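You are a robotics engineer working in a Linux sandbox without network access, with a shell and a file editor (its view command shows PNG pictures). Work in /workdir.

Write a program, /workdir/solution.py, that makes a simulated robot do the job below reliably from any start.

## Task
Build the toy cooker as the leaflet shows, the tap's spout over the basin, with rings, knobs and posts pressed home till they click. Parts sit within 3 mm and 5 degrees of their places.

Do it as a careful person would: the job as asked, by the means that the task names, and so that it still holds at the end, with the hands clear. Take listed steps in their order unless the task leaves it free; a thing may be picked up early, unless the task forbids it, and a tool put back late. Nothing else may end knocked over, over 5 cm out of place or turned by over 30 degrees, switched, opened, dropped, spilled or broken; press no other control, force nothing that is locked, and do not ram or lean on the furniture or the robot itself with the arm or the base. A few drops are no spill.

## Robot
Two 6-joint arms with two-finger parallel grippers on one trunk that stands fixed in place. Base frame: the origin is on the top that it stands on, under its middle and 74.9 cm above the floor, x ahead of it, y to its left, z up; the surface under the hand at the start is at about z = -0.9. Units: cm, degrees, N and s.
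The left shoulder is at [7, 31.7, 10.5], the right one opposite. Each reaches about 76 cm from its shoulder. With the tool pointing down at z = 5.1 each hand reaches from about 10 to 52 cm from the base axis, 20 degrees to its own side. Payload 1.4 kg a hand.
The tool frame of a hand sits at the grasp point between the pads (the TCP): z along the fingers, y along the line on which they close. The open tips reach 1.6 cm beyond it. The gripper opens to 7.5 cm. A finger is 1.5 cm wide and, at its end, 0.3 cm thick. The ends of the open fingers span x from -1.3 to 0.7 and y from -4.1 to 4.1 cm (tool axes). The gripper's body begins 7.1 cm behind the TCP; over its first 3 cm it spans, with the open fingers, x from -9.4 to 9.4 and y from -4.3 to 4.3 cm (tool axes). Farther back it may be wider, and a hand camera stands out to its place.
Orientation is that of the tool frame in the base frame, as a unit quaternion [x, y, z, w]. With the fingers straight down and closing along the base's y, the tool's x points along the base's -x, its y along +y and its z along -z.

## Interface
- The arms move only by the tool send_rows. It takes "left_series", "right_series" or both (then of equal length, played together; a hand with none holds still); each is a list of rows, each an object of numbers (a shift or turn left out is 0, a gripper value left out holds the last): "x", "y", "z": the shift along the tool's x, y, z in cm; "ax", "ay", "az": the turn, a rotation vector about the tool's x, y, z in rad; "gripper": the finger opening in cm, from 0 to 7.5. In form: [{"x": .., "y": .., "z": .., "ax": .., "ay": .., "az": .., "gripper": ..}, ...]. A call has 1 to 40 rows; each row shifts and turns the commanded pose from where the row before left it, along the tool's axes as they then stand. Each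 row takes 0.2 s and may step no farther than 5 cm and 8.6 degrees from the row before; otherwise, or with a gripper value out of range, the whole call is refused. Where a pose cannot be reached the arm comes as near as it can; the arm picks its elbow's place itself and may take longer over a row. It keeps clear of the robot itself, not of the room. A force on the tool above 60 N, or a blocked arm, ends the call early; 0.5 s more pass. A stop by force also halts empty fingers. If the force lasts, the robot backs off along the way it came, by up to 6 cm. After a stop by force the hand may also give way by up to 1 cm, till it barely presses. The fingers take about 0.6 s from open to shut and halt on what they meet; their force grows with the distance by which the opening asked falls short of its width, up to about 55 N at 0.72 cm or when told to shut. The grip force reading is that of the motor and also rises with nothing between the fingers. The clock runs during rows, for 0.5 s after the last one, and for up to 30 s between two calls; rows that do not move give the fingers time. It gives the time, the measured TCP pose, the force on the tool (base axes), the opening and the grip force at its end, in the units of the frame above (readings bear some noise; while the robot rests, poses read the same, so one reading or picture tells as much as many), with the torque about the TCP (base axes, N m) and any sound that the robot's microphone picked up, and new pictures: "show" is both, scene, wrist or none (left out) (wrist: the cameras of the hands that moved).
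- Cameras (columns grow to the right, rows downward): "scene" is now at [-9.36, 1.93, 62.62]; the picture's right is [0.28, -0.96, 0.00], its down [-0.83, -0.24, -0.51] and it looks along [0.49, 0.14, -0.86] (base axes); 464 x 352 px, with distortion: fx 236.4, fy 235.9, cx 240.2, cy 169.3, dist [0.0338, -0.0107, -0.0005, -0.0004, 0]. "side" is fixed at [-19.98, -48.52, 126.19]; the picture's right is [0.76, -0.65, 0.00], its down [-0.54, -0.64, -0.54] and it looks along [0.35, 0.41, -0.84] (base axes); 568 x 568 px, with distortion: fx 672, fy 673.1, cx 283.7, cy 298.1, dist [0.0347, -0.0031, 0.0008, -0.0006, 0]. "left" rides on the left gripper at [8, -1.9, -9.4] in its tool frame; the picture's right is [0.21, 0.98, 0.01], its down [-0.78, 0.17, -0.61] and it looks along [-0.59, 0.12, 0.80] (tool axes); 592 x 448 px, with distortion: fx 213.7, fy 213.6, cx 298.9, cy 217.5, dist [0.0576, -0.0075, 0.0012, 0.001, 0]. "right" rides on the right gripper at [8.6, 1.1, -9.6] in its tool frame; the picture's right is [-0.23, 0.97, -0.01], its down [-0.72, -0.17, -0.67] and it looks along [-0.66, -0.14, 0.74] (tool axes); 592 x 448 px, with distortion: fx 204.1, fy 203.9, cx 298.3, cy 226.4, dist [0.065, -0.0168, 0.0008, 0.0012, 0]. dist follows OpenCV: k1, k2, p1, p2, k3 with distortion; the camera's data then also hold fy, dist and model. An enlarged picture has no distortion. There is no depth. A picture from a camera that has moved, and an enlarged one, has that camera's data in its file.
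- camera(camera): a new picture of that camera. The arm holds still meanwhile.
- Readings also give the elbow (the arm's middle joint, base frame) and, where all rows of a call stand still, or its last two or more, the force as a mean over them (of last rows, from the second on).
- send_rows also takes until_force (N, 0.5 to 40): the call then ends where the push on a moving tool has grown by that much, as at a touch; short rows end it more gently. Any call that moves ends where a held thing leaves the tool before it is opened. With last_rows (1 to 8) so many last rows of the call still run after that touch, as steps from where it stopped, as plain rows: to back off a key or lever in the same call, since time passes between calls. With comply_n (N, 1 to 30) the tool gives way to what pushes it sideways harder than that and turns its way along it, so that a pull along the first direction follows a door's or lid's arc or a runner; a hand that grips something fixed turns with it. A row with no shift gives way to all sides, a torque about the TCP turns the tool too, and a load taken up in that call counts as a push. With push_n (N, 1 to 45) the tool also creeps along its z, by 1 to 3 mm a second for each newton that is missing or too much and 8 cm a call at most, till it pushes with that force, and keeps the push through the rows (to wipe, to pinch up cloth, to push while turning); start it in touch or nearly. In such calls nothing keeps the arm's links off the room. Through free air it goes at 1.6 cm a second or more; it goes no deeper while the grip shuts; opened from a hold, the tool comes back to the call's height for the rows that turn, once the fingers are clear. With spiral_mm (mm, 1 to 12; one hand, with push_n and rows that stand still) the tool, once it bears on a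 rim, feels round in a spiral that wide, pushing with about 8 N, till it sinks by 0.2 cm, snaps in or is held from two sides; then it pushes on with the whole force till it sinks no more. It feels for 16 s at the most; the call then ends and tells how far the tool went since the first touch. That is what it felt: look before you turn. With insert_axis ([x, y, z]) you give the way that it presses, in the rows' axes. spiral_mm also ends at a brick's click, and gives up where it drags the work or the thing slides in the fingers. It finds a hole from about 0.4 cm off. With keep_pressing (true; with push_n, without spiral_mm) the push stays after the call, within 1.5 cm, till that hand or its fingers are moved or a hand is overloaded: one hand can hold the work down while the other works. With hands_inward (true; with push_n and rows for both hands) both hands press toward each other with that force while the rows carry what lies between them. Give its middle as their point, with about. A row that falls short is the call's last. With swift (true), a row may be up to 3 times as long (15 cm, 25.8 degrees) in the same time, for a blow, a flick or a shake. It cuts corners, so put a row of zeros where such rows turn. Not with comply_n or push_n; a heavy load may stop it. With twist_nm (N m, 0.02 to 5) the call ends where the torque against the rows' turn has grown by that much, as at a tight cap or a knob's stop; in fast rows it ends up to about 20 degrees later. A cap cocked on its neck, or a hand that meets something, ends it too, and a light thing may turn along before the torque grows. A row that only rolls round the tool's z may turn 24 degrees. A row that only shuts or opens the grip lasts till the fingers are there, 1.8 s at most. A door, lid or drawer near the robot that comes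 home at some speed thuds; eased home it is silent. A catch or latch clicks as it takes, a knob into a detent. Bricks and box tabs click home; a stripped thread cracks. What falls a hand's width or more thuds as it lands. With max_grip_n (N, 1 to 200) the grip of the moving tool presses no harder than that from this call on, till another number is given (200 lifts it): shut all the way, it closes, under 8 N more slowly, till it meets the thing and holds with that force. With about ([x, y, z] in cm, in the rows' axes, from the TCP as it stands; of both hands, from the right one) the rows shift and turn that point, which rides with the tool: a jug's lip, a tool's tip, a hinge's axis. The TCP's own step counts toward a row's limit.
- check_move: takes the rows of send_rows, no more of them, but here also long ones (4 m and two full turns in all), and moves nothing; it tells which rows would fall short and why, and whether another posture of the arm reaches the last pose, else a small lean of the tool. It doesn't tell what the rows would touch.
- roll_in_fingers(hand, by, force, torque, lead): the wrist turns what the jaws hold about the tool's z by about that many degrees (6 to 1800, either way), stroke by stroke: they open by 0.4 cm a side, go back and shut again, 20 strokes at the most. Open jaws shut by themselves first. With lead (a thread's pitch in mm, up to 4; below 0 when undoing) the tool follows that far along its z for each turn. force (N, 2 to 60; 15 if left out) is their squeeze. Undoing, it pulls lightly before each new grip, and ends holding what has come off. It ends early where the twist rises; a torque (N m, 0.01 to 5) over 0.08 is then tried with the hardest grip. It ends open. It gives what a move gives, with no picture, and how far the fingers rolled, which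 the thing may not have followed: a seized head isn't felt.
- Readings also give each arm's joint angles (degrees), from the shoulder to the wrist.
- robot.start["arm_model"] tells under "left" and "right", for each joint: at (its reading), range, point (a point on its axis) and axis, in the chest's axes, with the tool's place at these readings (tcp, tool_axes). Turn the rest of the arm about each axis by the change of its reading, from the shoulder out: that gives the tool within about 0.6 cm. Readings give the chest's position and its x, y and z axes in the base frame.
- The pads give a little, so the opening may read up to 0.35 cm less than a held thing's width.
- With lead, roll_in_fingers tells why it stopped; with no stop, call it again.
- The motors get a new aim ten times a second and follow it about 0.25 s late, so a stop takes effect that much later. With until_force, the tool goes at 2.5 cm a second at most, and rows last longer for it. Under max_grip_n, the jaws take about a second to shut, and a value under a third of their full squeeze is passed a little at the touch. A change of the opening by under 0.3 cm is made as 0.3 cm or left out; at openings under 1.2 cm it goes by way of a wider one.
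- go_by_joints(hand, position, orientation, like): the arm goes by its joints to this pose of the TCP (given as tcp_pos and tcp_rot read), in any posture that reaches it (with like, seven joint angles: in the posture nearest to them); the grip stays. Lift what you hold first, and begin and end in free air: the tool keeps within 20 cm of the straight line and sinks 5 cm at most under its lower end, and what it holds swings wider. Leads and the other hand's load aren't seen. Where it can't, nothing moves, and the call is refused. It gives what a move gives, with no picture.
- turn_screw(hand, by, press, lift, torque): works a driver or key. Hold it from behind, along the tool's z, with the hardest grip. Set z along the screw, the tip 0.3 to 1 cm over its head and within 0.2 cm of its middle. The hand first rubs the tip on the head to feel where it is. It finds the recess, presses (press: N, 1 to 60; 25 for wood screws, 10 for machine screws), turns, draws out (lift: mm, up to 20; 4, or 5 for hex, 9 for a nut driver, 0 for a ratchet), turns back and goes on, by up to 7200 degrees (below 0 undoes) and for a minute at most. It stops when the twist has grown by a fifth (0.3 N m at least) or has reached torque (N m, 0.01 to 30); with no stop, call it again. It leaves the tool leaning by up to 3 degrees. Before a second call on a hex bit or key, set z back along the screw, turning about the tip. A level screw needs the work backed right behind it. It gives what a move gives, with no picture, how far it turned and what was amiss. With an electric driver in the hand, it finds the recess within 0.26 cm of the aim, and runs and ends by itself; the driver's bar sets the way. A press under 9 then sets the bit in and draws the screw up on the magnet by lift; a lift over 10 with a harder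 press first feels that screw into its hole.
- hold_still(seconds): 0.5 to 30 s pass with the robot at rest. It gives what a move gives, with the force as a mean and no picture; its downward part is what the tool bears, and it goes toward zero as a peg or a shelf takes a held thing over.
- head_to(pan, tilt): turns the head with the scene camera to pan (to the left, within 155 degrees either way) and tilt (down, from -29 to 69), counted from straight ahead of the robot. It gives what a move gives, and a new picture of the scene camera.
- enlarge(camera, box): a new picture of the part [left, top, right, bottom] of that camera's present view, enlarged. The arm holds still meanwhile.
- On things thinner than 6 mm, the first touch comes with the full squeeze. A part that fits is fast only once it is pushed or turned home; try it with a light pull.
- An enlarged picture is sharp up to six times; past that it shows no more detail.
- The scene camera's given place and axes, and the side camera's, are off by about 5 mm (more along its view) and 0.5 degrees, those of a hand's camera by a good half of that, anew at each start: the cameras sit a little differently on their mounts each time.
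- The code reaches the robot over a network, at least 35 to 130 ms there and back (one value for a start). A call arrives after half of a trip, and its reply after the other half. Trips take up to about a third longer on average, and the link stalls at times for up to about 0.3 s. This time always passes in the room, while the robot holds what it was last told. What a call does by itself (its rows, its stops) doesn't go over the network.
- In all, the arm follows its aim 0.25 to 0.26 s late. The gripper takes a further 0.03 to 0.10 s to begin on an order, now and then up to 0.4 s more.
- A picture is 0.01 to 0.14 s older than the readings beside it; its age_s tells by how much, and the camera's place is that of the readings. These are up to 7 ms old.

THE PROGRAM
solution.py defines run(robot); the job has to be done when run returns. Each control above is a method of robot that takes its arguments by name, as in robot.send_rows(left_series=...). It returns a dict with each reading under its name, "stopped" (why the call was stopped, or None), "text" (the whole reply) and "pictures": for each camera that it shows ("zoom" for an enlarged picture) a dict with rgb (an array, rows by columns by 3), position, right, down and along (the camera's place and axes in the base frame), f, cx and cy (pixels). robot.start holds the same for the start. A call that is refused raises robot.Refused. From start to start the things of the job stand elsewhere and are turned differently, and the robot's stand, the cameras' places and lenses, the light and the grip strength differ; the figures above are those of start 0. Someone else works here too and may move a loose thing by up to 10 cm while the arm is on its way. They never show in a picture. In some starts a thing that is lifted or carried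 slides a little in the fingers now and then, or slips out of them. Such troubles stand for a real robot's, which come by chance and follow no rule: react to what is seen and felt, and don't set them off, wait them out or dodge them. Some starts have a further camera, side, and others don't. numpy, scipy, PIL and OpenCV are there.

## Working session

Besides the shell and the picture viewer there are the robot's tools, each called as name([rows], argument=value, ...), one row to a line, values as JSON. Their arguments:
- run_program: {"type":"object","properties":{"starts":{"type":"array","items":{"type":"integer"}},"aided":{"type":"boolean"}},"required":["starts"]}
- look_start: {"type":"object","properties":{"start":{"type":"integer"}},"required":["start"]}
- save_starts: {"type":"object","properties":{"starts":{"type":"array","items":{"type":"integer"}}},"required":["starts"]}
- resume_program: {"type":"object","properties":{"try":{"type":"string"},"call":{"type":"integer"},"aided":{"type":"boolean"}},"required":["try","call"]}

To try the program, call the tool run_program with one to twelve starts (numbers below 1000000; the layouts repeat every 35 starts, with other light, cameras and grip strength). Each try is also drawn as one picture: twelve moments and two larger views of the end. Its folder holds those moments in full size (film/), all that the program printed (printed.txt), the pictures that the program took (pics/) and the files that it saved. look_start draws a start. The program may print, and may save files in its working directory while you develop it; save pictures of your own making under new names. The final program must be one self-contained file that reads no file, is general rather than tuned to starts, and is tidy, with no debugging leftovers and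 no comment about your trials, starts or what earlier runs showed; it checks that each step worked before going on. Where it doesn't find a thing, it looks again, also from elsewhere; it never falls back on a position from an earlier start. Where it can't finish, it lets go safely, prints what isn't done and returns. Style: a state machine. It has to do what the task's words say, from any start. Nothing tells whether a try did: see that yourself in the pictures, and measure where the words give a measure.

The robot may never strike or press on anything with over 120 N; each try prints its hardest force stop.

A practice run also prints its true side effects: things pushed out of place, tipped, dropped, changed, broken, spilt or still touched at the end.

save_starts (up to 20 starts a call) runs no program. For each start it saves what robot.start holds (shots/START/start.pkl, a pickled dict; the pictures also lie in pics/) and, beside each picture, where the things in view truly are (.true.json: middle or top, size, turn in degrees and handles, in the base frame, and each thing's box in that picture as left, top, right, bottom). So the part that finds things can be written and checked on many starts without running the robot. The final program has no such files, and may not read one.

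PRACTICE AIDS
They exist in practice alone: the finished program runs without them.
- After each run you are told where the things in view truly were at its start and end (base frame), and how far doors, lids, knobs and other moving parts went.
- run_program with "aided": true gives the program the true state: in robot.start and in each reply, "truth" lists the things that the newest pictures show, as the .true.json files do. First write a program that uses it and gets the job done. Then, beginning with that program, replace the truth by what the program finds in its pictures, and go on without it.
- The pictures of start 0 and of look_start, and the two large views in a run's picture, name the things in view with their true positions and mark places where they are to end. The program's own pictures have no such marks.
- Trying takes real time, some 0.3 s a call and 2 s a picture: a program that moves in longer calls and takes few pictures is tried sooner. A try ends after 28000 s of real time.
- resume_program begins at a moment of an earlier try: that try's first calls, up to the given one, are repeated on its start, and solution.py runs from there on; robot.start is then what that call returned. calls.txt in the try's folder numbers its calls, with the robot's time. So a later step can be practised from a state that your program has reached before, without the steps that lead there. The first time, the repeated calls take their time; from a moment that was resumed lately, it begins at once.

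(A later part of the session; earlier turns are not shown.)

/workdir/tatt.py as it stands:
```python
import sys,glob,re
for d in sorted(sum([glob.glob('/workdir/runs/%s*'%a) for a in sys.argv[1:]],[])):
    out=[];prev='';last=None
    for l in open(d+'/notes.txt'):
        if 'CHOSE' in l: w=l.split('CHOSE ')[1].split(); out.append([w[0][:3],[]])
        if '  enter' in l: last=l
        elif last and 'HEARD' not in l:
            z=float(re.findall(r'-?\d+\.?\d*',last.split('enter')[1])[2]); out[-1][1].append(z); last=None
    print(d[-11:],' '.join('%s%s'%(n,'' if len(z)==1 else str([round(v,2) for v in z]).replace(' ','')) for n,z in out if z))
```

run_program(starts=[88,91,92,115,119,59,60,62,63,64,66,67], aided=true)

```text
start 88: the program ran to its end; ended at 1328 s after 929 calls; force stops 0; side effects: none; picture: runs/029_start88/film.png
truly, at the start (base frame, cm): toy cooker block middle [24.4, 29.9, 3.7], turned -93.0 degrees; toy sink basin middle [26.8, -6.4, 1.0], turned 24.0 degrees; toy tap middle [49.9, 46.4, 0.6], turned -27.0 degrees; tiled back board middle [29.2, 59.1, 5.8], turned 66.0 degrees; red toy plank middle [39.9, -3.9, 0.5], turned -98.0 degrees; toy hob ring middle [16.2, -4.9, 0.4], turned 112.0 degrees; toy hob ring middle [46.9, 33.8, 0.4], turned -145.0 degrees; red toy knob middle [14.0, -18.4, 0.7], turned 60.0 degrees; red toy knob middle [27.4, 9.5, 0.7], turned 85.0 degrees; blue toy knob middle [17.6, 4.1, 0.7], turned -128.0 degrees; grooved post middle [28.5, 69.3, 7.9], turned 64.0 degrees; grooved post middle [21.0, 52.9, 7.9], turned 66.0 degrees; pencil case middle [63.7, -26.9, 2.7], turned -82.0 degrees; leaflet middle [67.7, 26.1, 13.7], turned -95.0 degrees; parts rest middle [26.8, 60.2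, 0.8], turned -114.0 degrees
truly, at the end (base frame, cm): toy cooker block middle [36.2, 26.2, 3.7], turned -167.0 degrees; toy sink basin middle [28.8, 25.1, 6.0], turned 67.0 degrees; toy tap middle [29.6, 21.9, 8.2], turned -167.0 degrees; tiled back board middle [37.9, 19.2, 12.1], turned 13.0 degrees; red toy plank middle [37.8, 19.1, 18.5], turned 13.0 degrees; toy hob ring middle [38.3, 26.4, 7.3], turned -175.0 degrees; toy hob ring middle [45.3, 28.1, 7.3], turned -146.0 degrees; red toy knob middle [43.8, 34.6, 7.6], turned 164.0 degrees; red toy knob middle [36.8, 32.9, 7.6], turned 143.0 degrees; blue toy knob middle [27.5, 30.7, 7.6], turned 5.0 degrees; grooved post middle [50.0, 22.0, 11.8], turned 14.0 degrees; grooved post middle [25.7, 16.2, 11.8], turned 13.0 degrees
The cooker is built.

start 91: the program ran to its end; ended at 1025 s after 723 calls; force stops 0; side effects: none; picture: runs/029_start91/film.png
truly, at the start (base frame, cm): toy cooker block middle [27.8, 6.9, 3.2], turned 10.0 degrees; toy sink basin middle [15.8, -20.9, 0.8], turned -52.0 degrees; toy tap middle [27.8, 60.0, 0.3], turned -9.0 degrees; tiled back board middle [30.6, 43.0, 5.0], turned -89.0 degrees; red toy plank middle [44.9, -14.5, 0.3], turned -80.0 degrees; toy hob ring middle [23.0, -33.3, 0.2], turned 158.0 degrees; toy hob ring middle [11.5, -9.4, 0.2], turned 171.0 degrees; red toy knob middle [52.1, -11.0, 0.5], turned -47.0 degrees; red toy knob middle [30.4, -6.2, 0.5], turned 154.0 degrees; blue toy knob middle [39.6, -25.9, 0.5], turned 167.0 degrees; grooved post middle [26.1, 50.9, 6.8], turned -89.0 degrees; grooved post middle [26.4, 35.0, 6.8], turned -89.0 degrees; leaflet middle [56.4, 27.2, 12.0], turned -70.0 degrees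; parts rest middle [28.3, 43.0, 0.6], turned -89.0 degrees; pencil case middle [71.2, -35.5, 2.4], turned -94.0 degrees
truly, at the end (base frame, cm): toy cooker block middle [27.8, 6.9, 3.2], turned 10.0 degrees; toy sink basin middle [34.4, 7.6, 5.2], turned -132.0 degrees; toy tap middle [33.8, 10.5, 7.1], turned 10.0 degrees; tiled back board middle [26.6, 13.3, 10.5], turned -169.0 degrees; red toy plank middle [26.6, 13.3, 16.2], turned -169.0 degrees; toy hob ring middle [19.6, 5.7, 6.3], turned -101.0 degrees; toy hob ring middle [25.9, 6.9, 6.3], turned -149.0 degrees; red toy knob middle [20.7, -0.1, 6.6], turned 8.0 degrees; red toy knob middle [27.0, 1.1, 6.6], turned 165.0 degrees; blue toy knob middle [35.3, 2.6, 6.6], turned -93.0 degrees; grooved post middle [37.5, 15.3, 10.3], turned -169.0 degrees; grooved post middle [15.8, 11.3, 10.3], turned -171.0 degrees
The cooker is built.

start 92: the program ran to its end; ended at 1086 s after 767 calls; force stops 0; side effects: none; picture: runs/029_start92/film.png
truly, at the start (base frame, cm): toy cooker block middle [23.5, 4.6, 3.0], turned -78.0 degrees; toy sink basin middle [54.7, -22.4, 0.4], turned -128.0 degrees; toy tap middle [41.7, 16.6, -0.1], turned -158.0 degrees; tiled back board middle [43.5, 37.7, 5.0], turned 92.0 degrees; red toy plank middle [45.6, -17.2, -0.1], turned -79.0 degrees; toy hob ring middle [16.1, -26.3, -0.2], turned -11.0 degrees; toy hob ring middle [41.9, 5.7, -0.2], turned -89.0 degrees; red toy knob middle [38.7, -30.7, 0.1], turned 68.0 degrees; red toy knob middle [3.1, -8.8, 0.1], turned -13.0 degrees; blue toy knob middle [27.5, -29.7, 0.1], turned 68.0 degrees; grooved post middle [38.4, 46.2, 7.0], turned 92.0 degrees; grooved post middle [39.2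, 28.7, 7.0], turned 92.0 degrees; parts rest middle [41.0, 37.6, 0.2], turned -88.0 degrees; leaflet middle [62.0, 7.1, 12.3], turned -81.0 degrees; pencil case middle [63.7, -50.0, 2.1], turned -144.0 degrees; ball of twine middle [57.7, 63.4, 2.5], turned -16.0 degrees
truly, at the end (base frame, cm): toy cooker block middle [23.5, 4.5, 3.0], turned -78.0 degrees; toy sink basin middle [24.4, -2.6, 5.2], turned -87.0 degrees; toy tap middle [27.6, -2.0, 7.4], turned -78.0 degrees; tiled back board middle [30.4, 6.0, 11.1], turned -78.0 degrees; red toy plank middle [30.5, 6.0, 17.4], turned -78.0 degrees; toy hob ring middle [23.4, 6.6, 6.5], turned -29.0 degrees; toy hob ring middle [21.9, 13.5, 6.5], turned -106.0 degrees; red toy knob middle [17.0, 5.3, 6.8], turned 95.0 degrees; red toy knob middle [15.6, 12.1, 6.8], turned -2.0 degrees; blue toy knob middle [19.0, -3.8, 6.8], turned 95.0 degrees; grooved post middle [33.0, -5.9, 10.9], turned -78.0 degrees; grooved post middle [27.9, 17.9, 10.9], turned 101.0 degrees
The cooker is built.

start 115: the program ran to its end; ended at 1579 s after 1065 calls; force stops 0; side effects: none; picture: runs/029_start115/film.png
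truly, at the start (base frame, cm): toy cooker block middle [35.4, 11.5, 3.3], turned -26.0 degrees; toy sink basin middle [38.9, -6.7, 0.6], turned 175.0 degrees; toy tap middle [26.0, 38.8, 0.1], turned 66.0 degrees; tiled back board middle [54.7, 36.6, 5.3], turned -107.0 degrees; red toy plank middle [44.5, -20.3, 0.0], turned -97.0 degrees; toy hob ring middle [30.2, -22.3, 0.0], turned 87.0 degrees; toy hob ring middle [6.4, -13.7, 0.0], turned 98.0 degrees; red toy knob middle [53.5, -15.7, 0.3], turned -34.0 degrees; red toy knob middle [22.0, -25.2, 0.3], turned 179.0 degrees; blue toy knob middle [13.6, -24.6, 0.3], turned 9.0 degrees; grooved post middle [52.6, 46.6, 7.4], turned -107.0 degrees; grooved post middle [47.5, 29.4, 7.4], turned -107.0 degrees; parts rest middle [52.3, 37.4, 0.4], turned -107.0 degrees; pencil case middle [61.2, -49.9, 2.1], turned -113.0 degrees; leaflet middle [65.6, 8.4, 12.0], turned -104.0 degrees
truly, at the end (base frame, cm): toy cooker block middle [35.4, 11.6, 3.3], turned -26.0 degrees; toy sink basin middle [41.8, 7.7, 5.5], turned 45.0 degrees; toy tap middle [43.2, 10.7, 7.8], turned -26.0 degrees; tiled back board middle [38.6, 18.1, 11.6], turned 154.0 degrees; red toy plank middle [38.6, 18.1, 18.0], turned -26.0 degrees; toy hob ring middle [27.2, 15.9, 6.9], turned 136.0 degrees; toy hob ring middle [33.6, 12.8, 6.9], turned 177.0 degrees; red toy knob middle [30.7, 6.8, 7.1], turned -29.0 degrees; red toy knob middle [24.3, 10.0, 7.1], turned -102.0 degrees; blue toy knob middle [39.3, 2.6, 7.1], turned -62.0 degrees; grooved post middle [49.8, 12.6, 11.3], turned 154.0 degrees; grooved post middle [27.4, 23.6, 11.3], turned 154.0 degrees
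place: the board does not go in
check: the board does not sit right
The cooker is built.

start 119: the program ran to its end; ended at 1267 s after 852 calls; force stops 0; side effects: none; picture: runs/029_start119/film.png
truly, at the start (base frame, cm): toy cooker block middle [29.8, 12.3, 3.6], turned 28.0 degrees; toy sink basin middle [35.8, -30.2, 1.1], turned 127.0 degrees; toy tap middle [15.5, 35.2, 0.7], turned 39.0 degrees; tiled back board middle [37.4, 42.1, 5.5], turned 107.0 degrees; red toy plank middle [44.7, -21.8, 0.7], turned 6.0 degrees; toy hob ring middle [13.5, -10.3, 0.6], turned 129.0 degrees; toy hob ring middle [36.6, -8.2, 0.6], turned -24.0 degrees; red toy knob middle [48.1, -5.3, 0.8], turned 132.0 degrees; red toy knob middle [16.7, -28.7, 0.8], turned 69.0 degrees; blue toy knob middle [19.1, -19.1, 0.8], turned -121.0 degrees; grooved post middle [30.6, 48.5, 7.3], turned -75.0 degrees; grooved post middle [35.4, 32.9, 7.3], turned 108.0 degrees; parts rest middle [35.0, 41.3, 0.9], turned -73.0 degrees; leaflet middle [64.6, 15.3, 12.9], turned -80.0 degrees; pencil case middle [67.2, -33.4, 3.0], turned -34.0 degrees
truly, at the end (base frame, cm): toy cooker block middle [29.8, 12.3, 3.6], turned 28.0 degrees; toy sink basin middle [36.0, 15.0, 5.6], turned 155.0 degrees; toy tap middle [34.5, 17.7, 7.7], turned 28.0 degrees; tiled back board middle [26.6, 18.2, 11.1], turned 28.0 degrees; red toy plank middle [26.6, 18.2, 17.0], turned 28.0 degrees; toy hob ring middle [28.0, 11.7, 6.9], turned 173.0 degrees; toy hob ring middle [22.2, 8.6, 6.9], turned 20.0 degrees; red toy knob middle [30.8, 6.4, 7.1], turned -169.0 degrees; red toy knob middle [25.1, 3.2, 7.1], turned 82.0 degrees; blue toy knob middle [38.4, 10.5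, 7.1], turned -78.0 degrees; grooved post middle [36.6, 23.6, 10.9], turned -152.0 degrees; grooved post middle [16.7, 12.8, 10.9], turned 29.0 degrees
The cooker is built.

start 59: the program ran to its end; ended at 1308 s after 878 calls; force stops 0; side effects: none; picture: runs/029_start59/film.png
truly, at the start (base frame, cm): toy cooker block middle [34.9, -8.9, 3.0], turned -80.0 degrees; toy sink basin middle [33.6, -42.7, 0.6], turned -11.0 degrees; toy tap middle [12.0, 12.3, 0.2], turned -146.0 degrees; tiled back board middle [36.7, 22.7, 4.9], turned 52.0 degrees; red toy plank middle [49.4, -39.7, 0.2], turned -80.0 degrees; toy hob ring middle [22.2, -25.7, 0.1], turned 161.0 degrees; toy hob ring middle [48.3, -5.3, 0.1], turned 169.0 degrees; red toy knob middle [53.1, -25.8, 0.3], turned 89.0 degrees; red toy knob middle [60.0, -32.1, 0.3], turned 63.0 degrees; blue toy knob middle [22.5, -39.3, 0.3], turned 170.0 degrees; grooved post middle [38.1, 31.7, 6.7], turned 52.0 degrees; grooved post middle [28.3, 19.0, 6.7], turned 52.0 degrees; parts rest middle [34.9, 24.0, 0.4], turned -128.0 degrees; ball of twine middle [68.2, 53.3, 3.1], turned -131.0 degrees; leaflet middle [66.6, -5.1, 12.9], turned -86.0 degrees
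truly, at the end (base frame, cm): toy cooker block middle [18.7, -1.1, 3.0], turned -80.0 degrees; toy sink basin middle [19.3, -7.7, 5.1], turned 75.0 degrees; toy tap middle [22.2, -7.2, 7.1], turned -80.0 degrees; tiled back board middle [25.1, 0.0, 10.5], turned -81.0 degrees; red toy plank middle [25.2, 0.0, 16.2], turned 100.0 degrees; toy hob ring middle [18.7, 0.8, 6.3], turned -84.0 degrees; toy hob ring middle [17.6, 7.1, 6.3], turned -152.0 degrees; red toy knob middle [11.7, 6.1, 6.5], turned 113.0 degrees; red toy knob middle [12.8, -0.2, 6.5], turned 102.0 degrees; blue toy knob middle [14.2, -8.6, 6.5], turned -136.0 degrees; grooved post middle [27.0, -11.0, 10.2], turned -79.0 degrees; grooved post middle [23.3, 11.0, 10.2], turned 99.0 degrees
The cooker is built.

start 60: the program ran to its end; ended at 1131 s after 770 calls; force stops 0; side effects: none; picture: runs/029_start60/film.png
truly, at the start (base frame, cm): toy cooker block middle [17.7, -2.6, 3.3], turned -84.0 degrees; toy sink basin middle [45.2, -7.8, 0.8], turned -175.0 degrees; toy tap middle [33.2, 1.3, 0.4], turned 56.0 degrees; tiled back board middle [45.8, 25.9, 5.2], turned 76.0 degrees; red toy plank middle [42.8, -47.9, 0.3], turned 11.0 degrees; toy hob ring middle [15.9, -41.5, 0.3], turned -28.0 degrees; toy hob ring middle [28.5, -19.2, 0.3], turned -22.0 degrees; red toy knob middle [28.2, -35.3, 0.5], turned 146.0 degrees; red toy knob middle [21.3, -45.7, 0.5], turned -138.0 degrees; blue toy knob middle [27.7, -28.1, 0.5], turned 31.0 degrees; grooved post middle [43.5, 35.1, 7.1], turned 76.0 degrees; grooved post middle [39.4, 19.0, 7.1], turned 76.0 degrees; parts rest middle [43.6, 26.5, 0.6], turned -104.0 degrees; leaflet middle [64.2, -2.7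, 12.3], turned -100.0 degrees; pencil case middle [58.3, -64.2, 2.4], turned -73.0 degrees
truly, at the end (base frame, cm): toy cooker block middle [17.7, -2.6, 3.3], turned -84.0 degrees; toy sink basin middle [17.9, -9.5, 5.4], turned -156.0 degrees; toy tap middle [20.9, -9.2, 7.5], turned -85.0 degrees; tiled back board middle [24.5, -1.9, 11.0], turned -84.0 degrees; red toy plank middle [24.5, -2.0, 17.0], turned 95.0 degrees; toy hob ring middle [17.8, -0.7, 6.7], turned 37.0 degrees; toy hob ring middle [17.2, 6.0, 6.7], turned 73.0 degrees; red toy knob middle [11.7, -1.2, 6.9], turned -88.0 degrees; red toy knob middle [11.0, 5.4, 6.9], turned -108.0 degrees; blue toy knob middle [12.5, -10.0, 6.9], turned 37.0 degrees; grooved post middle [25.6, -13.5, 10.8], turned -84.0 degrees; grooved post middle [23.3, 9.5, 10.8], turned 96.0 degrees
take: the red knob is not where it was
The cooker is built.

start 62: the program ran to its end; ended at 1180 s after 831 calls; force stops 0; side effects: none; picture: runs/029_start62/film.png
truly, at the start (base frame, cm): toy cooker block middle [34.0, 19.1, 2.8], turned 169.0 degrees; toy sink basin middle [21.8, -22.1, 0.4], turned -152.0 degrees; toy tap middle [48.1, 44.8, -0.1], turned -66.0 degrees; tiled back board middle [32.3, 51.6, 4.7], turned 103.0 degrees; red toy plank middle [38.6, -17.5, -0.1], turned -98.0 degrees; toy hob ring middle [9.7, 10.3, -0.2], turned -32.0 degrees; toy hob ring middle [49.0, -16.6, -0.2], turned -118.0 degrees; red toy knob middle [25.6, 4.4, 0.1], turned 31.0 degrees; red toy knob middle [39.7, 2.2, 0.1], turned 155.0 degrees; blue toy knob middle [29.4, -2.1, 0.1], turned 72.0 degrees; grooved post middle [26.0, 58.6, 6.6], turned 103.0 degrees; grooved post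 middle [29.8, 42.5, 6.6], turned -77.0 degrees; pencil case middle [53.4, -40.1, 1.9], turned -130.0 degrees; parts rest middle [30.0, 51.1, 0.2], turned -77.0 degrees; leaflet middle [64.9, 8.4, 12.3], turned -94.0 degrees
truly, at the end (base frame, cm): toy cooker block middle [34.0, 19.1, 2.8], turned 169.0 degrees; toy sink basin middle [27.4, 21.0, 4.9], turned -101.0 degrees; toy tap middle [26.8, 17.9, 7.0], turned 170.0 degrees; tiled back board middle [32.8, 12.5, 10.5], turned -11.0 degrees; red toy plank middle [32.8, 12.5, 16.4], turned -11.0 degrees; toy hob ring middle [42.4, 17.2, 6.2], turned 18.0 degrees; toy hob ring middle [35.9, 18.5, 6.2], turned -98.0 degrees; red toy knob middle [37.0, 24.5, 6.4], turned 111.0 degrees; red toy knob middle [43.5, 23.3, 6.4], turned -140.0 degrees; blue toy knob middle [28.4, 26.1, 6.4], turned -178.0 degrees; grooved post middle [44.0, 10.4, 10.2], turned -10.0 degrees; grooved post middle [21.5, 14.6, 10.2], turned 170.0 degrees
The cooker is built.

start 63: the program ran to its end; ended at 1195 s after 858 calls; force stops 0; side effects: none; picture: runs/029_start63/film.png
truly, at the start (base frame, cm): toy cooker block middle [36.1, 2.7, 3.5], turned 7.0 degrees; toy sink basin middle [53.0, -22.5, 0.7], turned -60.0 degrees; toy tap middle [23.6, 22.6, 0.3], turned -165.0 degrees; tiled back board middle [38.1, 33.0, 5.6], turned 101.0 degrees; red toy plank middle [57.7, -34.1, 0.2], turned -20.0 degrees; toy hob ring middle [27.2, -51.5, 0.1], turned 157.0 degrees; toy hob ring middle [20.2, -38.0, 0.1], turned 51.0 degrees; red toy knob middle [40.4, -36.6, 0.4], turned -67.0 degrees; red toy knob middle [42.4, -18.5, 0.4], turned -153.0 degrees; blue toy knob middle [33.3, -21.1, 0.4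], turned -147.0 degrees; grooved post middle [31.5, 41.1, 7.7], turned -83.0 degrees; grooved post middle [35.0, 23.0, 7.7], turned 101.0 degrees; parts rest middle [35.6, 32.5, 0.5], turned -79.0 degrees; ball of twine middle [62.5, 57.6, 2.7], turned -70.0 degrees; leaflet middle [64.5, 1.1, 12.8], turned -81.0 degrees; pencil case middle [74.7, -52.1, 2.4], turned -124.0 degrees
truly, at the end (base frame, cm): toy cooker block middle [32.1, 7.1, 3.5], turned -8.0 degrees; toy sink basin middle [39.5, 5.4, 5.8], turned -23.0 degrees; toy tap middle [40.0, 8.8, 8.1], turned -8.0 degrees; tiled back board middle [33.1, 14.5, 12.0], turned 172.0 degrees; red toy plank middle [33.1, 14.5, 18.6], turned -8.0 degrees; toy hob ring middle [30.0, 7.7, 7.2], turned -136.0 degrees; toy hob ring middle [22.7, 8.8, 7.2], turned 177.0 degrees; red toy knob middle [21.8, 2.0, 7.5], turned 15.0 degrees; red toy knob middle [29.1, 1.0, 7.5], turned -101.0 degrees; blue toy knob middle [38.7, -0.4, 7.5], turned -112.0 degrees; grooved post middle [20.5, 16.3, 11.7], turned 172.0 degrees; grooved post middle [45.8, 12.7, 11.7], turned 172.0 degrees
The cooker is built.

start 64: the program ran to its end; ended at 1432 s after 928 calls; force stops 0; side effects: none; picture: runs/029_start64/film.png
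truly, at the start (base frame, cm): toy cooker block middle [39.3, 10.1, 3.1], turned -102.0 degrees; toy sink basin middle [31.2, -8.8, 0.5], turned 44.0 degrees; toy tap middle [23.6, 27.4, 0.1], turned 36.0 degrees; tiled back board middle [45.7, 39.2, 5.0], turned 57.0 degrees; red toy plank middle [42.3, -25.6, 0.0], turned -100.0 degrees; toy hob ring middle [12.7, -19.9, 0.0], turned -76.0 degrees; toy hob ring middle [16.8, 5.0, 0.0], turned -59.0 degrees; red toy knob middle [21.9, -21.5, 0.2], turned 36.0 degrees; red toy knob middle [19.9, -14.4, 0.2], turned -30.0 degrees; blue toy knob middle [25.3, -34.6, 0.2], turned 159.0 degrees; grooved post middle [46.5, 48.8, 7.0], turned 57.0 degrees; grooved post middle [37.2, 34.6, 7.0], turned 57.0 degrees; parts rest middle [43.7, 40.5, 0.3], turned -123.0 degrees; pencil case middle [51.6, -47.6, 2.1], turned -171.0 degrees; leaflet middle [66.1, -1.8, 12.9], turned -100.0 degrees
truly, at the end (base frame, cm): toy cooker block middle [39.8, 4.1, 3.1], turned -38.0 degrees; toy sink basin middle [44.9, -0.7, 5.2], turned 126.0 degrees; toy tap middle [47.0, 1.8, 7.3], turned -38.0 degrees; tiled back board middle [44.1, 9.5, 10.9], turned -38.0 degrees; red toy plank middle [44.1, 9.5, 17.0], turned -38.0 degrees; toy hob ring middle [33.1, 9.8, 6.5], turned 66.0 degrees; toy hob ring middle [38.5, 5.6, 6.5], turned -24.0 degrees; red toy knob middle [29.2, 4.8, 6.7], turned 88.0 degrees; red toy knob middle [34.6, 0.6, 6.7], turned -24.0 degrees; blue toy knob middle [41.6, -4.9, 6.7], turned -150.0 degrees; grooved post middle [34.8, 16.8, 10.7], turned -38.0 degrees; grooved post middle [53.4, 2.2, 10.7], turned -38.0 degrees
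arrange: stopped in row 8 (right hand): the held thing left the tool; the commanded pose is now the measured 
The cooker is built.

start 66: the program ran to its end; ended at 1127 s after 742 calls; force stops 0; side effects: none; picture: runs/029_start66/film.png
truly, at the start (base frame, cm): toy cooker block middle [17.8, 6.8, 3.5], turned 88.0 degrees; toy sink basin middle [39.8, -5.1, 1.1], turned 112.0 degrees; toy tap middle [43.0, 35.6, 0.6], turned 87.0 degrees; tiled back board middle [26.9, 43.1, 5.4], turned 65.0 degrees; red toy plank middle [42.9, -26.9, 0.6], turned 88.0 degrees; toy hob ring middle [51.7, -5.3, 0.5], turned -12.0 degrees; toy hob ring middle [35.8, 8.0, 0.5], turned 87.0 degrees; red toy knob middle [54.5, -12.0, 0.8], turned 177.0 degrees; red toy knob middle [18.2, -22.9, 0.8], turned -19.0 degrees; blue toy knob middle [33.8, -32.7, 0.8], turned 157.0 degrees; grooved post middle [26.4, 52.4, 7.2], turned 62.0 degrees; grooved post middle [19.5, 37.6, 7.2], turned 67.0 degrees; parts rest middle [24.8, 44.1, 0.9], turned -115.0 degrees; leaflet middle [63.0, 21.6, 13.3], turned -86.0 degrees; pencil case middle [63.8, -41.5, 3.0], turned -79.0 degrees
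truly, at the end (base frame, cm): toy cooker block middle [17.4, 2.9, 3.5], turned 116.0 degrees; toy sink basin middle [15.0, 9.2, 5.6], turned 149.0 degrees; toy tap middle [12.3, 7.8, 7.6], turned 115.0 degrees; tiled back board middle [11.4, 0.0, 11.0], turned -64.0 degrees; red toy plank middle [11.4, 0.1, 16.9], turned 115.0 degrees; toy hob ring middle [20.7, -4.8, 6.8], turned 13.0 degrees; toy hob ring middle [17.9, 1.0, 6.8], turned 52.0 degrees; red toy knob middle [23.4, 3.6, 7.0], turned -142.0 degrees; red toy knob middle [26.2, -2.2, 7.0], turned 37.0 degrees; blue toy knob middle [19.7, 11.4, 7.0], turned -162.0 degrees; grooved post middle [6.5, 10.2, 10.8], turned -66.0 degrees; grooved post middle [16.3, -10.2, 10.8], turned -64.0 degrees
The cooker is built.

start 67: the program ran to its end; ended at 1208 s after 839 calls; force stops 0; side effects: none; picture: runs/029_start67/film.png
truly, at the start (base frame, cm): toy cooker block middle [23.2, -4.7, 3.6], turned -174.0 degrees; toy sink basin middle [22.2, -55.5, 1.1], turned 39.0 degrees; toy tap middle [28.5, 13.3, 0.7], turned 87.0 degrees; tiled back board middle [26.3, 27.5, 5.5], turned 92.0 degrees; red toy plank middle [46.0, -41.5, 0.7], turned -74.0 degrees; toy hob ring middle [27.1, -31.0, 0.6], turned -36.0 degrees; toy hob ring middle [23.2, -23.1, 0.6], turned 16.0 degrees; red toy knob middle [32.5, -48.6, 0.8], turned 83.0 degrees; red toy knob middle [18.9, -39.1, 0.8], turned 161.0 degrees; blue toy knob middle [34.0, -16.5, 0.8], turned -12.0 degrees; grooved post middle [21.5, 35.6, 7.4], turned 92.0 degrees; grooved post middle [22.1, 19.1, 7.4], turned 92.0 degrees; parts rest middle [23.9, 27.4, 0.9], turned -88.0 degrees; leaflet middle [58.8, 4.6, 14.1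], turned -73.0 degrees; ball of twine middle [69.3, 50.1, 3.2], turned -78.0 degrees; pencil case middle [67.6, -56.0, 2.7], turned -161.0 degrees
truly, at the end (base frame, cm): toy cooker block middle [23.2, -4.7, 3.6], turned -174.0 degrees; toy sink basin middle [16.4, -4.9, 5.7], turned 168.0 degrees; toy tap middle [16.8, -7.9, 7.7], turned -174.0 degrees; tiled back board middle [24.0, -11.4, 11.2], turned 6.0 degrees; red toy plank middle [23.9, -11.3, 17.2], turned 6.0 degrees; toy hob ring middle [31.8, -4.0, 6.9], turned 15.0 degrees; toy hob ring middle [25.2, -4.8, 6.9], turned 52.0 degrees; red toy knob middle [31.1, 2.0, 7.2], turned 164.0 degrees; red toy knob middle [24.5, 1.3, 7.2], turned -43.0 degrees; blue toy knob middle [15.8, 0.4, 7.2], turned 83.0 degrees; grooved post middle [12.6, -12.6, 11.0], turned 6.0 degrees; grooved post middle [35.4, -10.1, 11.0], turned 6.0 degrees
The cooker is built.
```

```bash
cd /workdir; ls runs/029_start115; cat runs/029_start115/printed.txt | cut -c1-300; grep -rl "truly" runs/029_start115 2>/dev/null | head; python3 tatt.py 029; for d in runs/029_*; do echo $d $(grep -c "HEARD" $d/notes.txt) $(grep HEARD $d/notes.txt | sed 's/.*HEARD//' | sort | uniq -c | tr '\n' ' '); done
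```

```text
calls.txt
film
film.png
log.pkl
notes.txt
ov
pics
printed.txt
solution.py
st
place: the board does not go in
check: the board does not sit right
The cooker is built.
29_start115 bas tap rin rin red red blu pos pos boa[1.54,0.72,1.62,0.88,-0.45,-0.2,1.58,-0.64,-0.6] boa pla
29_start119 bas tap tap rin rin red red blu pos pos boa pla
029_start59 bas tap tap rin rin red red blu pos pos boa pla
029_start60 bas tap tap rin rin red red blu pos pos boa pla
029_start62 bas tap tap rin rin red red blu pos pos boa pla[-0.11,-0.61]
029_start63 bas tap rin rin red red blu pos pos boa pla
029_start64 bas tap rin rin red red blu pos pos boa pla
029_start66 bas tap rin rin red red blu pos pos boa pla
029_start67 bas tap tap rin rin red red blu pos pos boa[-0.35,-0.61] pla
029_start88 bas tap tap rin rin red red blu pos pos boa pla
029_start91 bas tap rin rin red red blu pos pos boa pla
029_start92 bas tap tap rin rin red red blu pos pos boa pla
runs/029_start115 7 7 snap
runs/029_start119 7 7 snap
runs/029_start59 7 7 snap
runs/029_start60 7 7 snap
runs/029_start62 7 7 snap
runs/029_start63 7 7 snap
runs/029_start64 7 7 snap
runs/029_start66 7 7 snap
runs/029_start67 7 7 snap
runs/029_start88 7 7 snap
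runs/029_start91 7 7 snap
runs/029_start92 7 7 snap
```

```bash
cd /workdir && for d in runs/029_*; do echo "${d:14} $(grep SEATED $d/notes.txt | sed 's/.*SEATED //; s/ knob//; s/True/T/; s/False/F/' | awk '{printf "%s %s/%s/%s%s  ", substr($1,1,3),$2,$3,$4,$5}' | sed 's/0\././g')"; done
```

```text
115 bas .04/-.02/.5F  tap .04/-.09/.5F  rin .02/.03/.2T  rin .01/.01/.2T  red .03/-.00/1.2T  red .04/.06/.2T  blu .01/.03/.1T  pos .01/-.04/.3T  pos .01/-.09/.2T  boa .25/.46/1.1F  boa .13/.31/.9F  boa .11/.26/.7F  boa .03/.07/.1F  pla .08/-.09/.4F  
119 bas .03/.00/.1F  tap .02/-.07/.6F  rin .02/.03/.1T  rin .02/.01/.2T  red .01/.03/.3T  red .02/.01/1.0T  blu .01/.00/.8T  pos .08/.05/2.1T  pos .01/-.03/.4T  boa .04/.08/.2F  pla .14/-.09/.9F  
59 bas .06/-.03/.3F  tap .04/-.09/.8F  rin .02/.02/.2T  rin .01/.02/.4T  red .01/.03/.4T  red .03/.02/.4T  blu .18/.06/.6T  pos .03/.01/.7T  pos .02/-.04/.6T  boa .14/-.10/1.3F  pla .05/-.08/.3F  
60 bas .06/-.02/.2F  tap .03/-.06/.6F  rin .01/.03/.3T  rin .02/.01/.3T  red .02/-.02/.9T  red .01/.07/.1T  blu .22/.07/.6T  pos .04/-.05/.4T  pos .02/-.09/.6T  boa .10/-.07/.9F  pla .04/-.03/1.0F  
62 bas .06/-.03/.2F  tap .03/-.07/1.2F  rin .01/.03/.2T  rin .03/.01/.2T  red .01/.01/.8T  red .01/.02/.6T  blu .02/.01/.4T  pos .05/-.01/.5T  pos .03/-.03/.4T  boa .08/.22/.5F  boa .04/.07/.2F  tap .02/-.05/1.5F  pla .00/-.08/.3F  
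63 bas .01/-.01/.1F  tap .04/-.07/1.1F  rin .02/.02/.2T  rin .03/-.02/.2T  red .09/-.10/.8T  red .03/.03/.9T  blu .02/-.02/.8T  pos .02/-.00/.5T  pos .01/-.07/.2T  tap .04/-.01/1.1F  boa .08/.33/.4F  boa .05/.11/.5F  pla .12/-.08/1.3F  
64 bas .10/.01/.2F  tap .07/-.09/.2F  rin .05/-.02/.1T  rin .01/.02/.1T  red .03/-.03/1.2T  red .03/-.02/1.0T  blu .00/-.01/1.2T  pos .02/-.04/.4T  pos .04/.06/.4F  pos .03/-.03/.3F  pos .03/-.03/.3T  boa .03/.05/.2F  pla .07/.01/.7F  tap .03/-.09/1.1F  
66 bas .02/-.04/.2F  tap .00/.01/2.1F  rin .02/.02/.2T  rin .03/.00/.3T  red .01/.01/.5T  red .02/.03/.3T  blu .02/-.02/.8T  pos .04/-.02/.4T  pos .11/-.01/3.0T  boa .09/-.35/1.4F  pla .04/-.14/1.1F  
67 bas .04/-.03/.6F  tap .03/-.03/.8F  rin .02/.01/.2T  rin .03/-.01/.2T  red .02/.03/.5T  red .02/.03/.3T  blu .02/-.01/.6T  pos .06/-.01/.1T  pos .02/-.00/.3T  boa .03/.15/.5F  pla .06/-.02/1.4F  
88 bas .04/-.02/.6F  tap .07/-.08/.7F  rin .02/.02/.2T  rin .03/.00/.2T  red .00/.02/.7T  red .01/.00/.8T  blu .03/.01/.6T  pos .03/-.04/.2T  pos .02/-.03/.3T  boa .08/.27/.8F  boa .08/.12/.9F  pla .11/-.09/1.1F  tap .08/.00/.5F  
91 bas .07/-.03/.6F  tap .02/-.06/.5F  rin .02/.02/.3T  rin .01/.03/.3T  red .01/.02/.7T  red .02/-.00/.8T  blu .04/-.06/1.1T  pos .06/-.01/.7T  pos .05/-.01/.6T  boa .07/.27/.7F  boa .06/.02/.3F  pla .05/.00/.2F  
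92 bas .05/-.02/.2F  tap .05/-.10/.5F  rin .02/.01/.1T  rin .01/.03/.5T  red .02/-.01/1.2T  red .22/.07/.5T  blu .22/.06/.5T  pos .07/-.13/3.6T  pos .02/-.04/.1T  boa .10/-.02/1.1F  pla .03/-.05/.3F  
```

```bash
cd /workdir && n=$(grep -n "CHOSE board" runs/029_start115/notes.txt | head -1 | cut -d: -f1); sed -n "$n,\$p" runs/029_start115/notes.txt | grep -v "  lower" | head -90 | cut -c1-175
```

```text
[607 96] CHOSE board 2.2 left 117 home tilt 34
[607 96] == TAKE
[612 97] locate board q 0.83 c 0.59 [ 0.02 -0.13  0.04 -0.03  0.   -0.08] ['0.83']
[618 97] locate board q 0.82 c 0.61 [ 0.01  0.1   0.08  0.01 -0.01  0.04] ['0.82']
[622 97] at grasp [-0.11  0.01  0.02  0.09 -0.04 -0.06]
[623 97] width 0.59 0.63 [ 0.    0.05  0.19 -0.17 -0.07 -0.01]
[627 97] rest stays 0.74 156 [-0.02  0.04 -0.05  0.01 -0.02  0.15]
[627 97] == PLACE
[631 98] measure q 0.84 0.71 n 168 240 blk [ 0.11 -0.05 -0.01 -0.04 -0.02  0.27] part [-0.11 -0.03  0.   -0.13 -0.05  0.08]
[636 99] measure q 0.85 0.72 n 198 246 blk [-0.04  0.06 -0.05 -0.02  0.   -0.05] part [-0.07  0.03  0.05  0.22 -0.12  0.05]
[637 99]   enter [-0.41  0.14  1.54  0.32  0.01  0.35] 0.60 [ 0.9 -0.6  5.6]
[638 99]   urge 1.0 2.4 N [-0.37  0.24  0.52] [-1.5 -0.5 -0.2]
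[639 99]   urge 1.6 3.9 N [-0.32  0.21  0.4 ] [ 2.1 -0.2  6.4]
[640 99]   urge 2.2 5.4 N [-0.25  0.21  0.3 ] [ 1.8 -0.3  5.9]
[641 99]   urge 2.8 7.0 N [-0.08  0.12  0.01] [ 2.2 -1.2  4.9]
[652 100] measure q 0.86 0.74 n 289 375 blk [ 0.04 -0.01  0.01 -0.09 -0.08 -0.11] part [-0.18  0.04 -0.05  1.4   2.66 -0.04]
[653 100]   enter [-0.8  -0.02  1.4   0.16  0.56  0.08] 0.48 [ 0.1 -0.5  5.7]
[654 100]   enter [-0.57 -0.06  1.14 -0.08  0.65  0.07] 0.29 [-2.4  0.6  2.8]
[655 100]   enter [-0.44 -0.04  0.96 -0.15  0.87  0.02] 0.19 [-0.7  0.5  3.2]
[656 100]   enter [ 0.12  0.02  0.93 -0.15  0.01 -0.  ] 0.19 [-0.3  0.2  3.1]
[657 100]   enter [ 0.21  0.08  0.84 -0.13 -0.24  0.1 ] 0.16 [ 0.2 -1.6  3.4]
[658 100]   enter [ 0.28  0.01  0.88  0.04 -0.72  0.02] 0.25 [1.2 1.2 5.2]
[659 100]   enter [ 0.29 -0.04  0.81  0.04 -0.56 -0.07] 0.26 [1.9 0.9 4.9]
[660 100]   enter [ 0.35 -0.02  0.69  0.03 -0.19  0.07] 0.22 [ 1.7 -0.5  1.1]
[661 100]   enter [ 0.4   0.02  0.65 -0.04 -0.46 -0.06] 0.24 [ 1.5 -1.2  3.5]
[662 100]   enter [ 0.38  0.05  0.66 -0.05 -0.47 -0.06] 0.32 [ 0.8 -0.9  2.1]
[663 100]   enter [ 0.38  0.07  0.67 -0.   -0.57  0.04] 0.40 [ 0.5 -0.5  1.5]
[664 100]   enter [ 0.37  0.07  0.71  0.02 -0.71  0.04] 0.50 [-0.6 -1.2 -0.8]
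[665 100]   enter [ 0.36 -0.    0.72  0.07 -0.71 -0.09] 0.58 [ 1.5 -0.7  1.2]
[666 100]   urge 1.0 2.1 N [ 0.27 -0.19  0.47] [-0.9  0.7 -4.6]
[667 100]   urge 1.6 3.4 N [ 0.35 -0.28  0.27] [ 1.7 -0.4  0.9]
[668 100]   urge 2.2 4.9 N [ 0.49 -0.34  0.03] [ 3.  -1.1  2.1]
[669 100]   urge 2.8 6.5 N [ 0.78 -0.49 -1.04] [ 3.1 -1.3  0.7]
[678 101] measure q 0.86 0.73 n 287 356 blk [-0.07  0.09 -0.06  0.01  0.01 -0.05] part [-0.36  0.21 -0.2   2.78  5.52  0.13]
[687 102] measure q 0.84 0.73 n 281 364 blk [-0.06 -0.06  0.04 -0.04 -0.06 -0.12] part [-0.11  0.03  0.04  0.22  0.74 -0.13]
[688 102]   enter [-0.3   0.05  1.62  0.16 -0.36 -0.02] 0.65 [ 0.8 -0.5  5. ]
[689 102]   urge 1.0 1.8 N [-0.32  0.18  0.61] [ 1.  -1.2  3.3]
[690 102]   urge 1.6 2.8 N [-0.37  0.18  0.57] [ 1.2 -0.9  3.6]
[691 102]   urge 2.2 3.9 N [-0.38  0.18  0.53] [2.  0.3 5.9]
[692 102]   urge 2.8 5.0 N [-0.37  0.19  0.5 ] [ 2.2 -1.5  4. ]
[702 103] measure q 0.82 0.75 n 279 368 blk [ 0.02  0.07  0.03 -0.01 -0.04  0.08] part [-0.13  0.07 -0.02  0.92  1.77  0.03]
[703 103]   enter [-0.56  0.06  1.37  0.17  0.25  0.13] 0.42 [2.  0.5 6.5]
[704 103]   enter [-0.43  0.05  1.2   0.09  0.23  0.08] 0.33 [-0.6  0.4  5.2]
[705 103]   enter [-0.25  0.06  0.92  0.    0.59  0.08] 0.14 [-2.3  1.6  2.2]
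[706 103]   enter [ 0.25 -0.05  0.91 -0.08 -0.21 -0.13] 0.17 [-4.4  2.8 -1.8]
[707 103]   enter [ 0.25 -0.07  0.9  -0.09 -0.47 -0.06] 0.21 [1.6 0.9 5.4]
[708 103]   enter [ 0.26 -0.09  0.89 -0.13 -0.43 -0.12] 0.27 [-0.8  0.5  2.6]
[709 103]   enter [ 0.23 -0.03  0.89 -0.14 -0.43 -0.13] 0.34 [-0.4  0.   2.1]
[710 103]   enter [ 0.23  0.04  0.87  0.   -0.41  0.  ] 0.39 [-3.1  0.1 -3.4]
[711 103]   enter [ 0.25 -0.02  0.89  0.04 -0.55 -0.01] 0.48 [2.2 0.3 5.6]
[712 103]   enter [ 0.21 -0.05  0.88 -0.   -0.29 -0.11] 0.55 [0.6 0.7 1.6]
[713 103]   urge 1.0 1.7 N [ 0.22 -0.14  0.38] [ 0.5  0.4 -1.2]
[714 103]   urge 1.6 2.8 N [ 0.33 -0.15  0.16] [-1.2 -0.1  1.2]
[715 103]   urge 2.2 4.0 N [ 0.47 -0.19 -0.03] [ 1.2 -0.3  4.4]
[716 103]   urge 2.8 5.3 N [ 0.57 -0.28 -0.25] [0.5 0.1 3.4]
[726 104] measure q 0.86 0.73 n 274 371 blk [-0.03 -0.03  0.04 -0.03 -0.04 -0.02] part [-0.33  0.16 -0.14  2.54  5.04 -0.1 ]
[727 104]   enter [-0.71 -0.01  1.22  0.41  0.82  0.14] 0.30 [-0.2  1.   4. ]
[728 104]   enter [-0.04 -0.03  0.78 -0.04  0.42 -0.11] -0.08 [ 1.1 -0.3  2. ]
[729 104]   enter [-0.05  0.01  0.18 -0.11  0.84 -0.05] -0.49 [-0.3  0.  -1.2]
[730 104]   enter [-0.05  0.04 -0.26 -0.05  0.58  0.05] -0.76 [ 0.5 -0.9 -0.1]
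[731 104]   enter [ 0.07  0.02 -0.45 -0.06 -0.11  0.11] -0.68 [ 1.1 -0.5  0.7]
[745 105] measure q 0.83 0.78 n 240 290 blk [-0.11  0.01 -0.06  0.01  0.05 -0.05] part [-0.23  0.1  -0.08  1.31  2.86 -0.05]
[754 106] measure q 0.82 0.79 n 258 361 blk [-0.02 -0.01  0.02  0.04 -0.    0.02] part [ 0.16 -0.08  0.06 -1.24 -2.84  0.18]
[755 106]   enter [-0.44 -0.11  0.14 -0.41  1.16  0.21] -0.76 [-2.6 -0.1 -2.3]
[756 106]   enter [-0.29 -0.02  0.23 -0.09  0.92  0.02] -0.62 [ 0.5  0.1 -1.3]
[757 106]   enter [-0.08  0.08  0.07  0.19  0.35  0.14] -0.73 [-1.   0.9  1. ]
[758 106]   enter [-0.05  0.03  0.01  0.03  0.05 -0.08] -0.50 [-1.2 -0.2  1.2]
[759 106]   enter [-0.02 -0.03 -0.07 -0.06 -0.41 -0.05] -0.30 [-0.8  0.2  1.9]
[760 106]   enter [-0.01 -0.04 -0.12 -0.04 -0.65 -0.07] -0.06 [-2.2  0.6  4.2]
[761 106]   enter [-0.03  0.03 -0.15  0.06 -0.63  0.05] 0.21 [-3.6  0.7  0.2]
[762 106]   enter [-0.   -0.   -0.18  0.23 -0.6   0.01] 0.49 [-4.3  2.2  2.8]
[763 106]   enter [ 0.01 -0.01 -0.2   0.21 -0.6   0.03] 0.77 [-4.4  2.7  4. ]
[764 106]   urge 1.0 1.4 N [-0.07 -0.02  0.87] [-4.   2.4  2.1]
[765 106]   urge 1.6 2.4 N [-0.04 -0.03  0.95] [-2.   1.2  5.8]
[766 106]   urge 2.2 3.3 N [ 0.01 -0.04  1.03] [-2.8  2.1  5.7]
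[767 106]   urge 2.8 4.2 N [ 0.03 -0.06  1.06] [-2.7  2.3  4.7]
[777 107] measure q 0.83 0.74 n 264 363 blk [-0.02 -0.04 -0.02 -0.    0.01 -0.08] part [-0.07  0.04  0.    0.46  1.13  0.06]
[778 107]   enter [-0.26 -0.03  1.58  0.16 -0.46  0.04] 0.61 [ 0.  -0.3  4.2]
[779 107]   urge 1.0 1.4 N [-0.33  0.14  0.57] [ 0.3 -0.7  2.5]
[780 107]   urge 1.6 2.3 N [-0.35  0.12  0.52] [ 0.6 -0.3  3.8]
[781 107]   urge 2.2 3.2 N [-0.39  0.16  0.52] [ 0.9 -1.2  4.9]
[782 107]   urge 2.8 4.0 N [-0.39  0.16  0.48] [ 1.6 -1.4  5.9]
[787 107] TROUBLE the board does not go in
[787 107] == RECOVER
[798 107] == SURVEY
[803 107] == REVIEW
[803 107] == ARRANGE
[803 107] == CHOOSE
[803 107] == PLACE
[807 108] measure q 0.82 0.71 n 119 245 blk [ 0.08 -0.03  0.08 -0.04 -0.04  0.14] part [-0.11  0.05 -0.08  1.1   2.15 -0.01]
```

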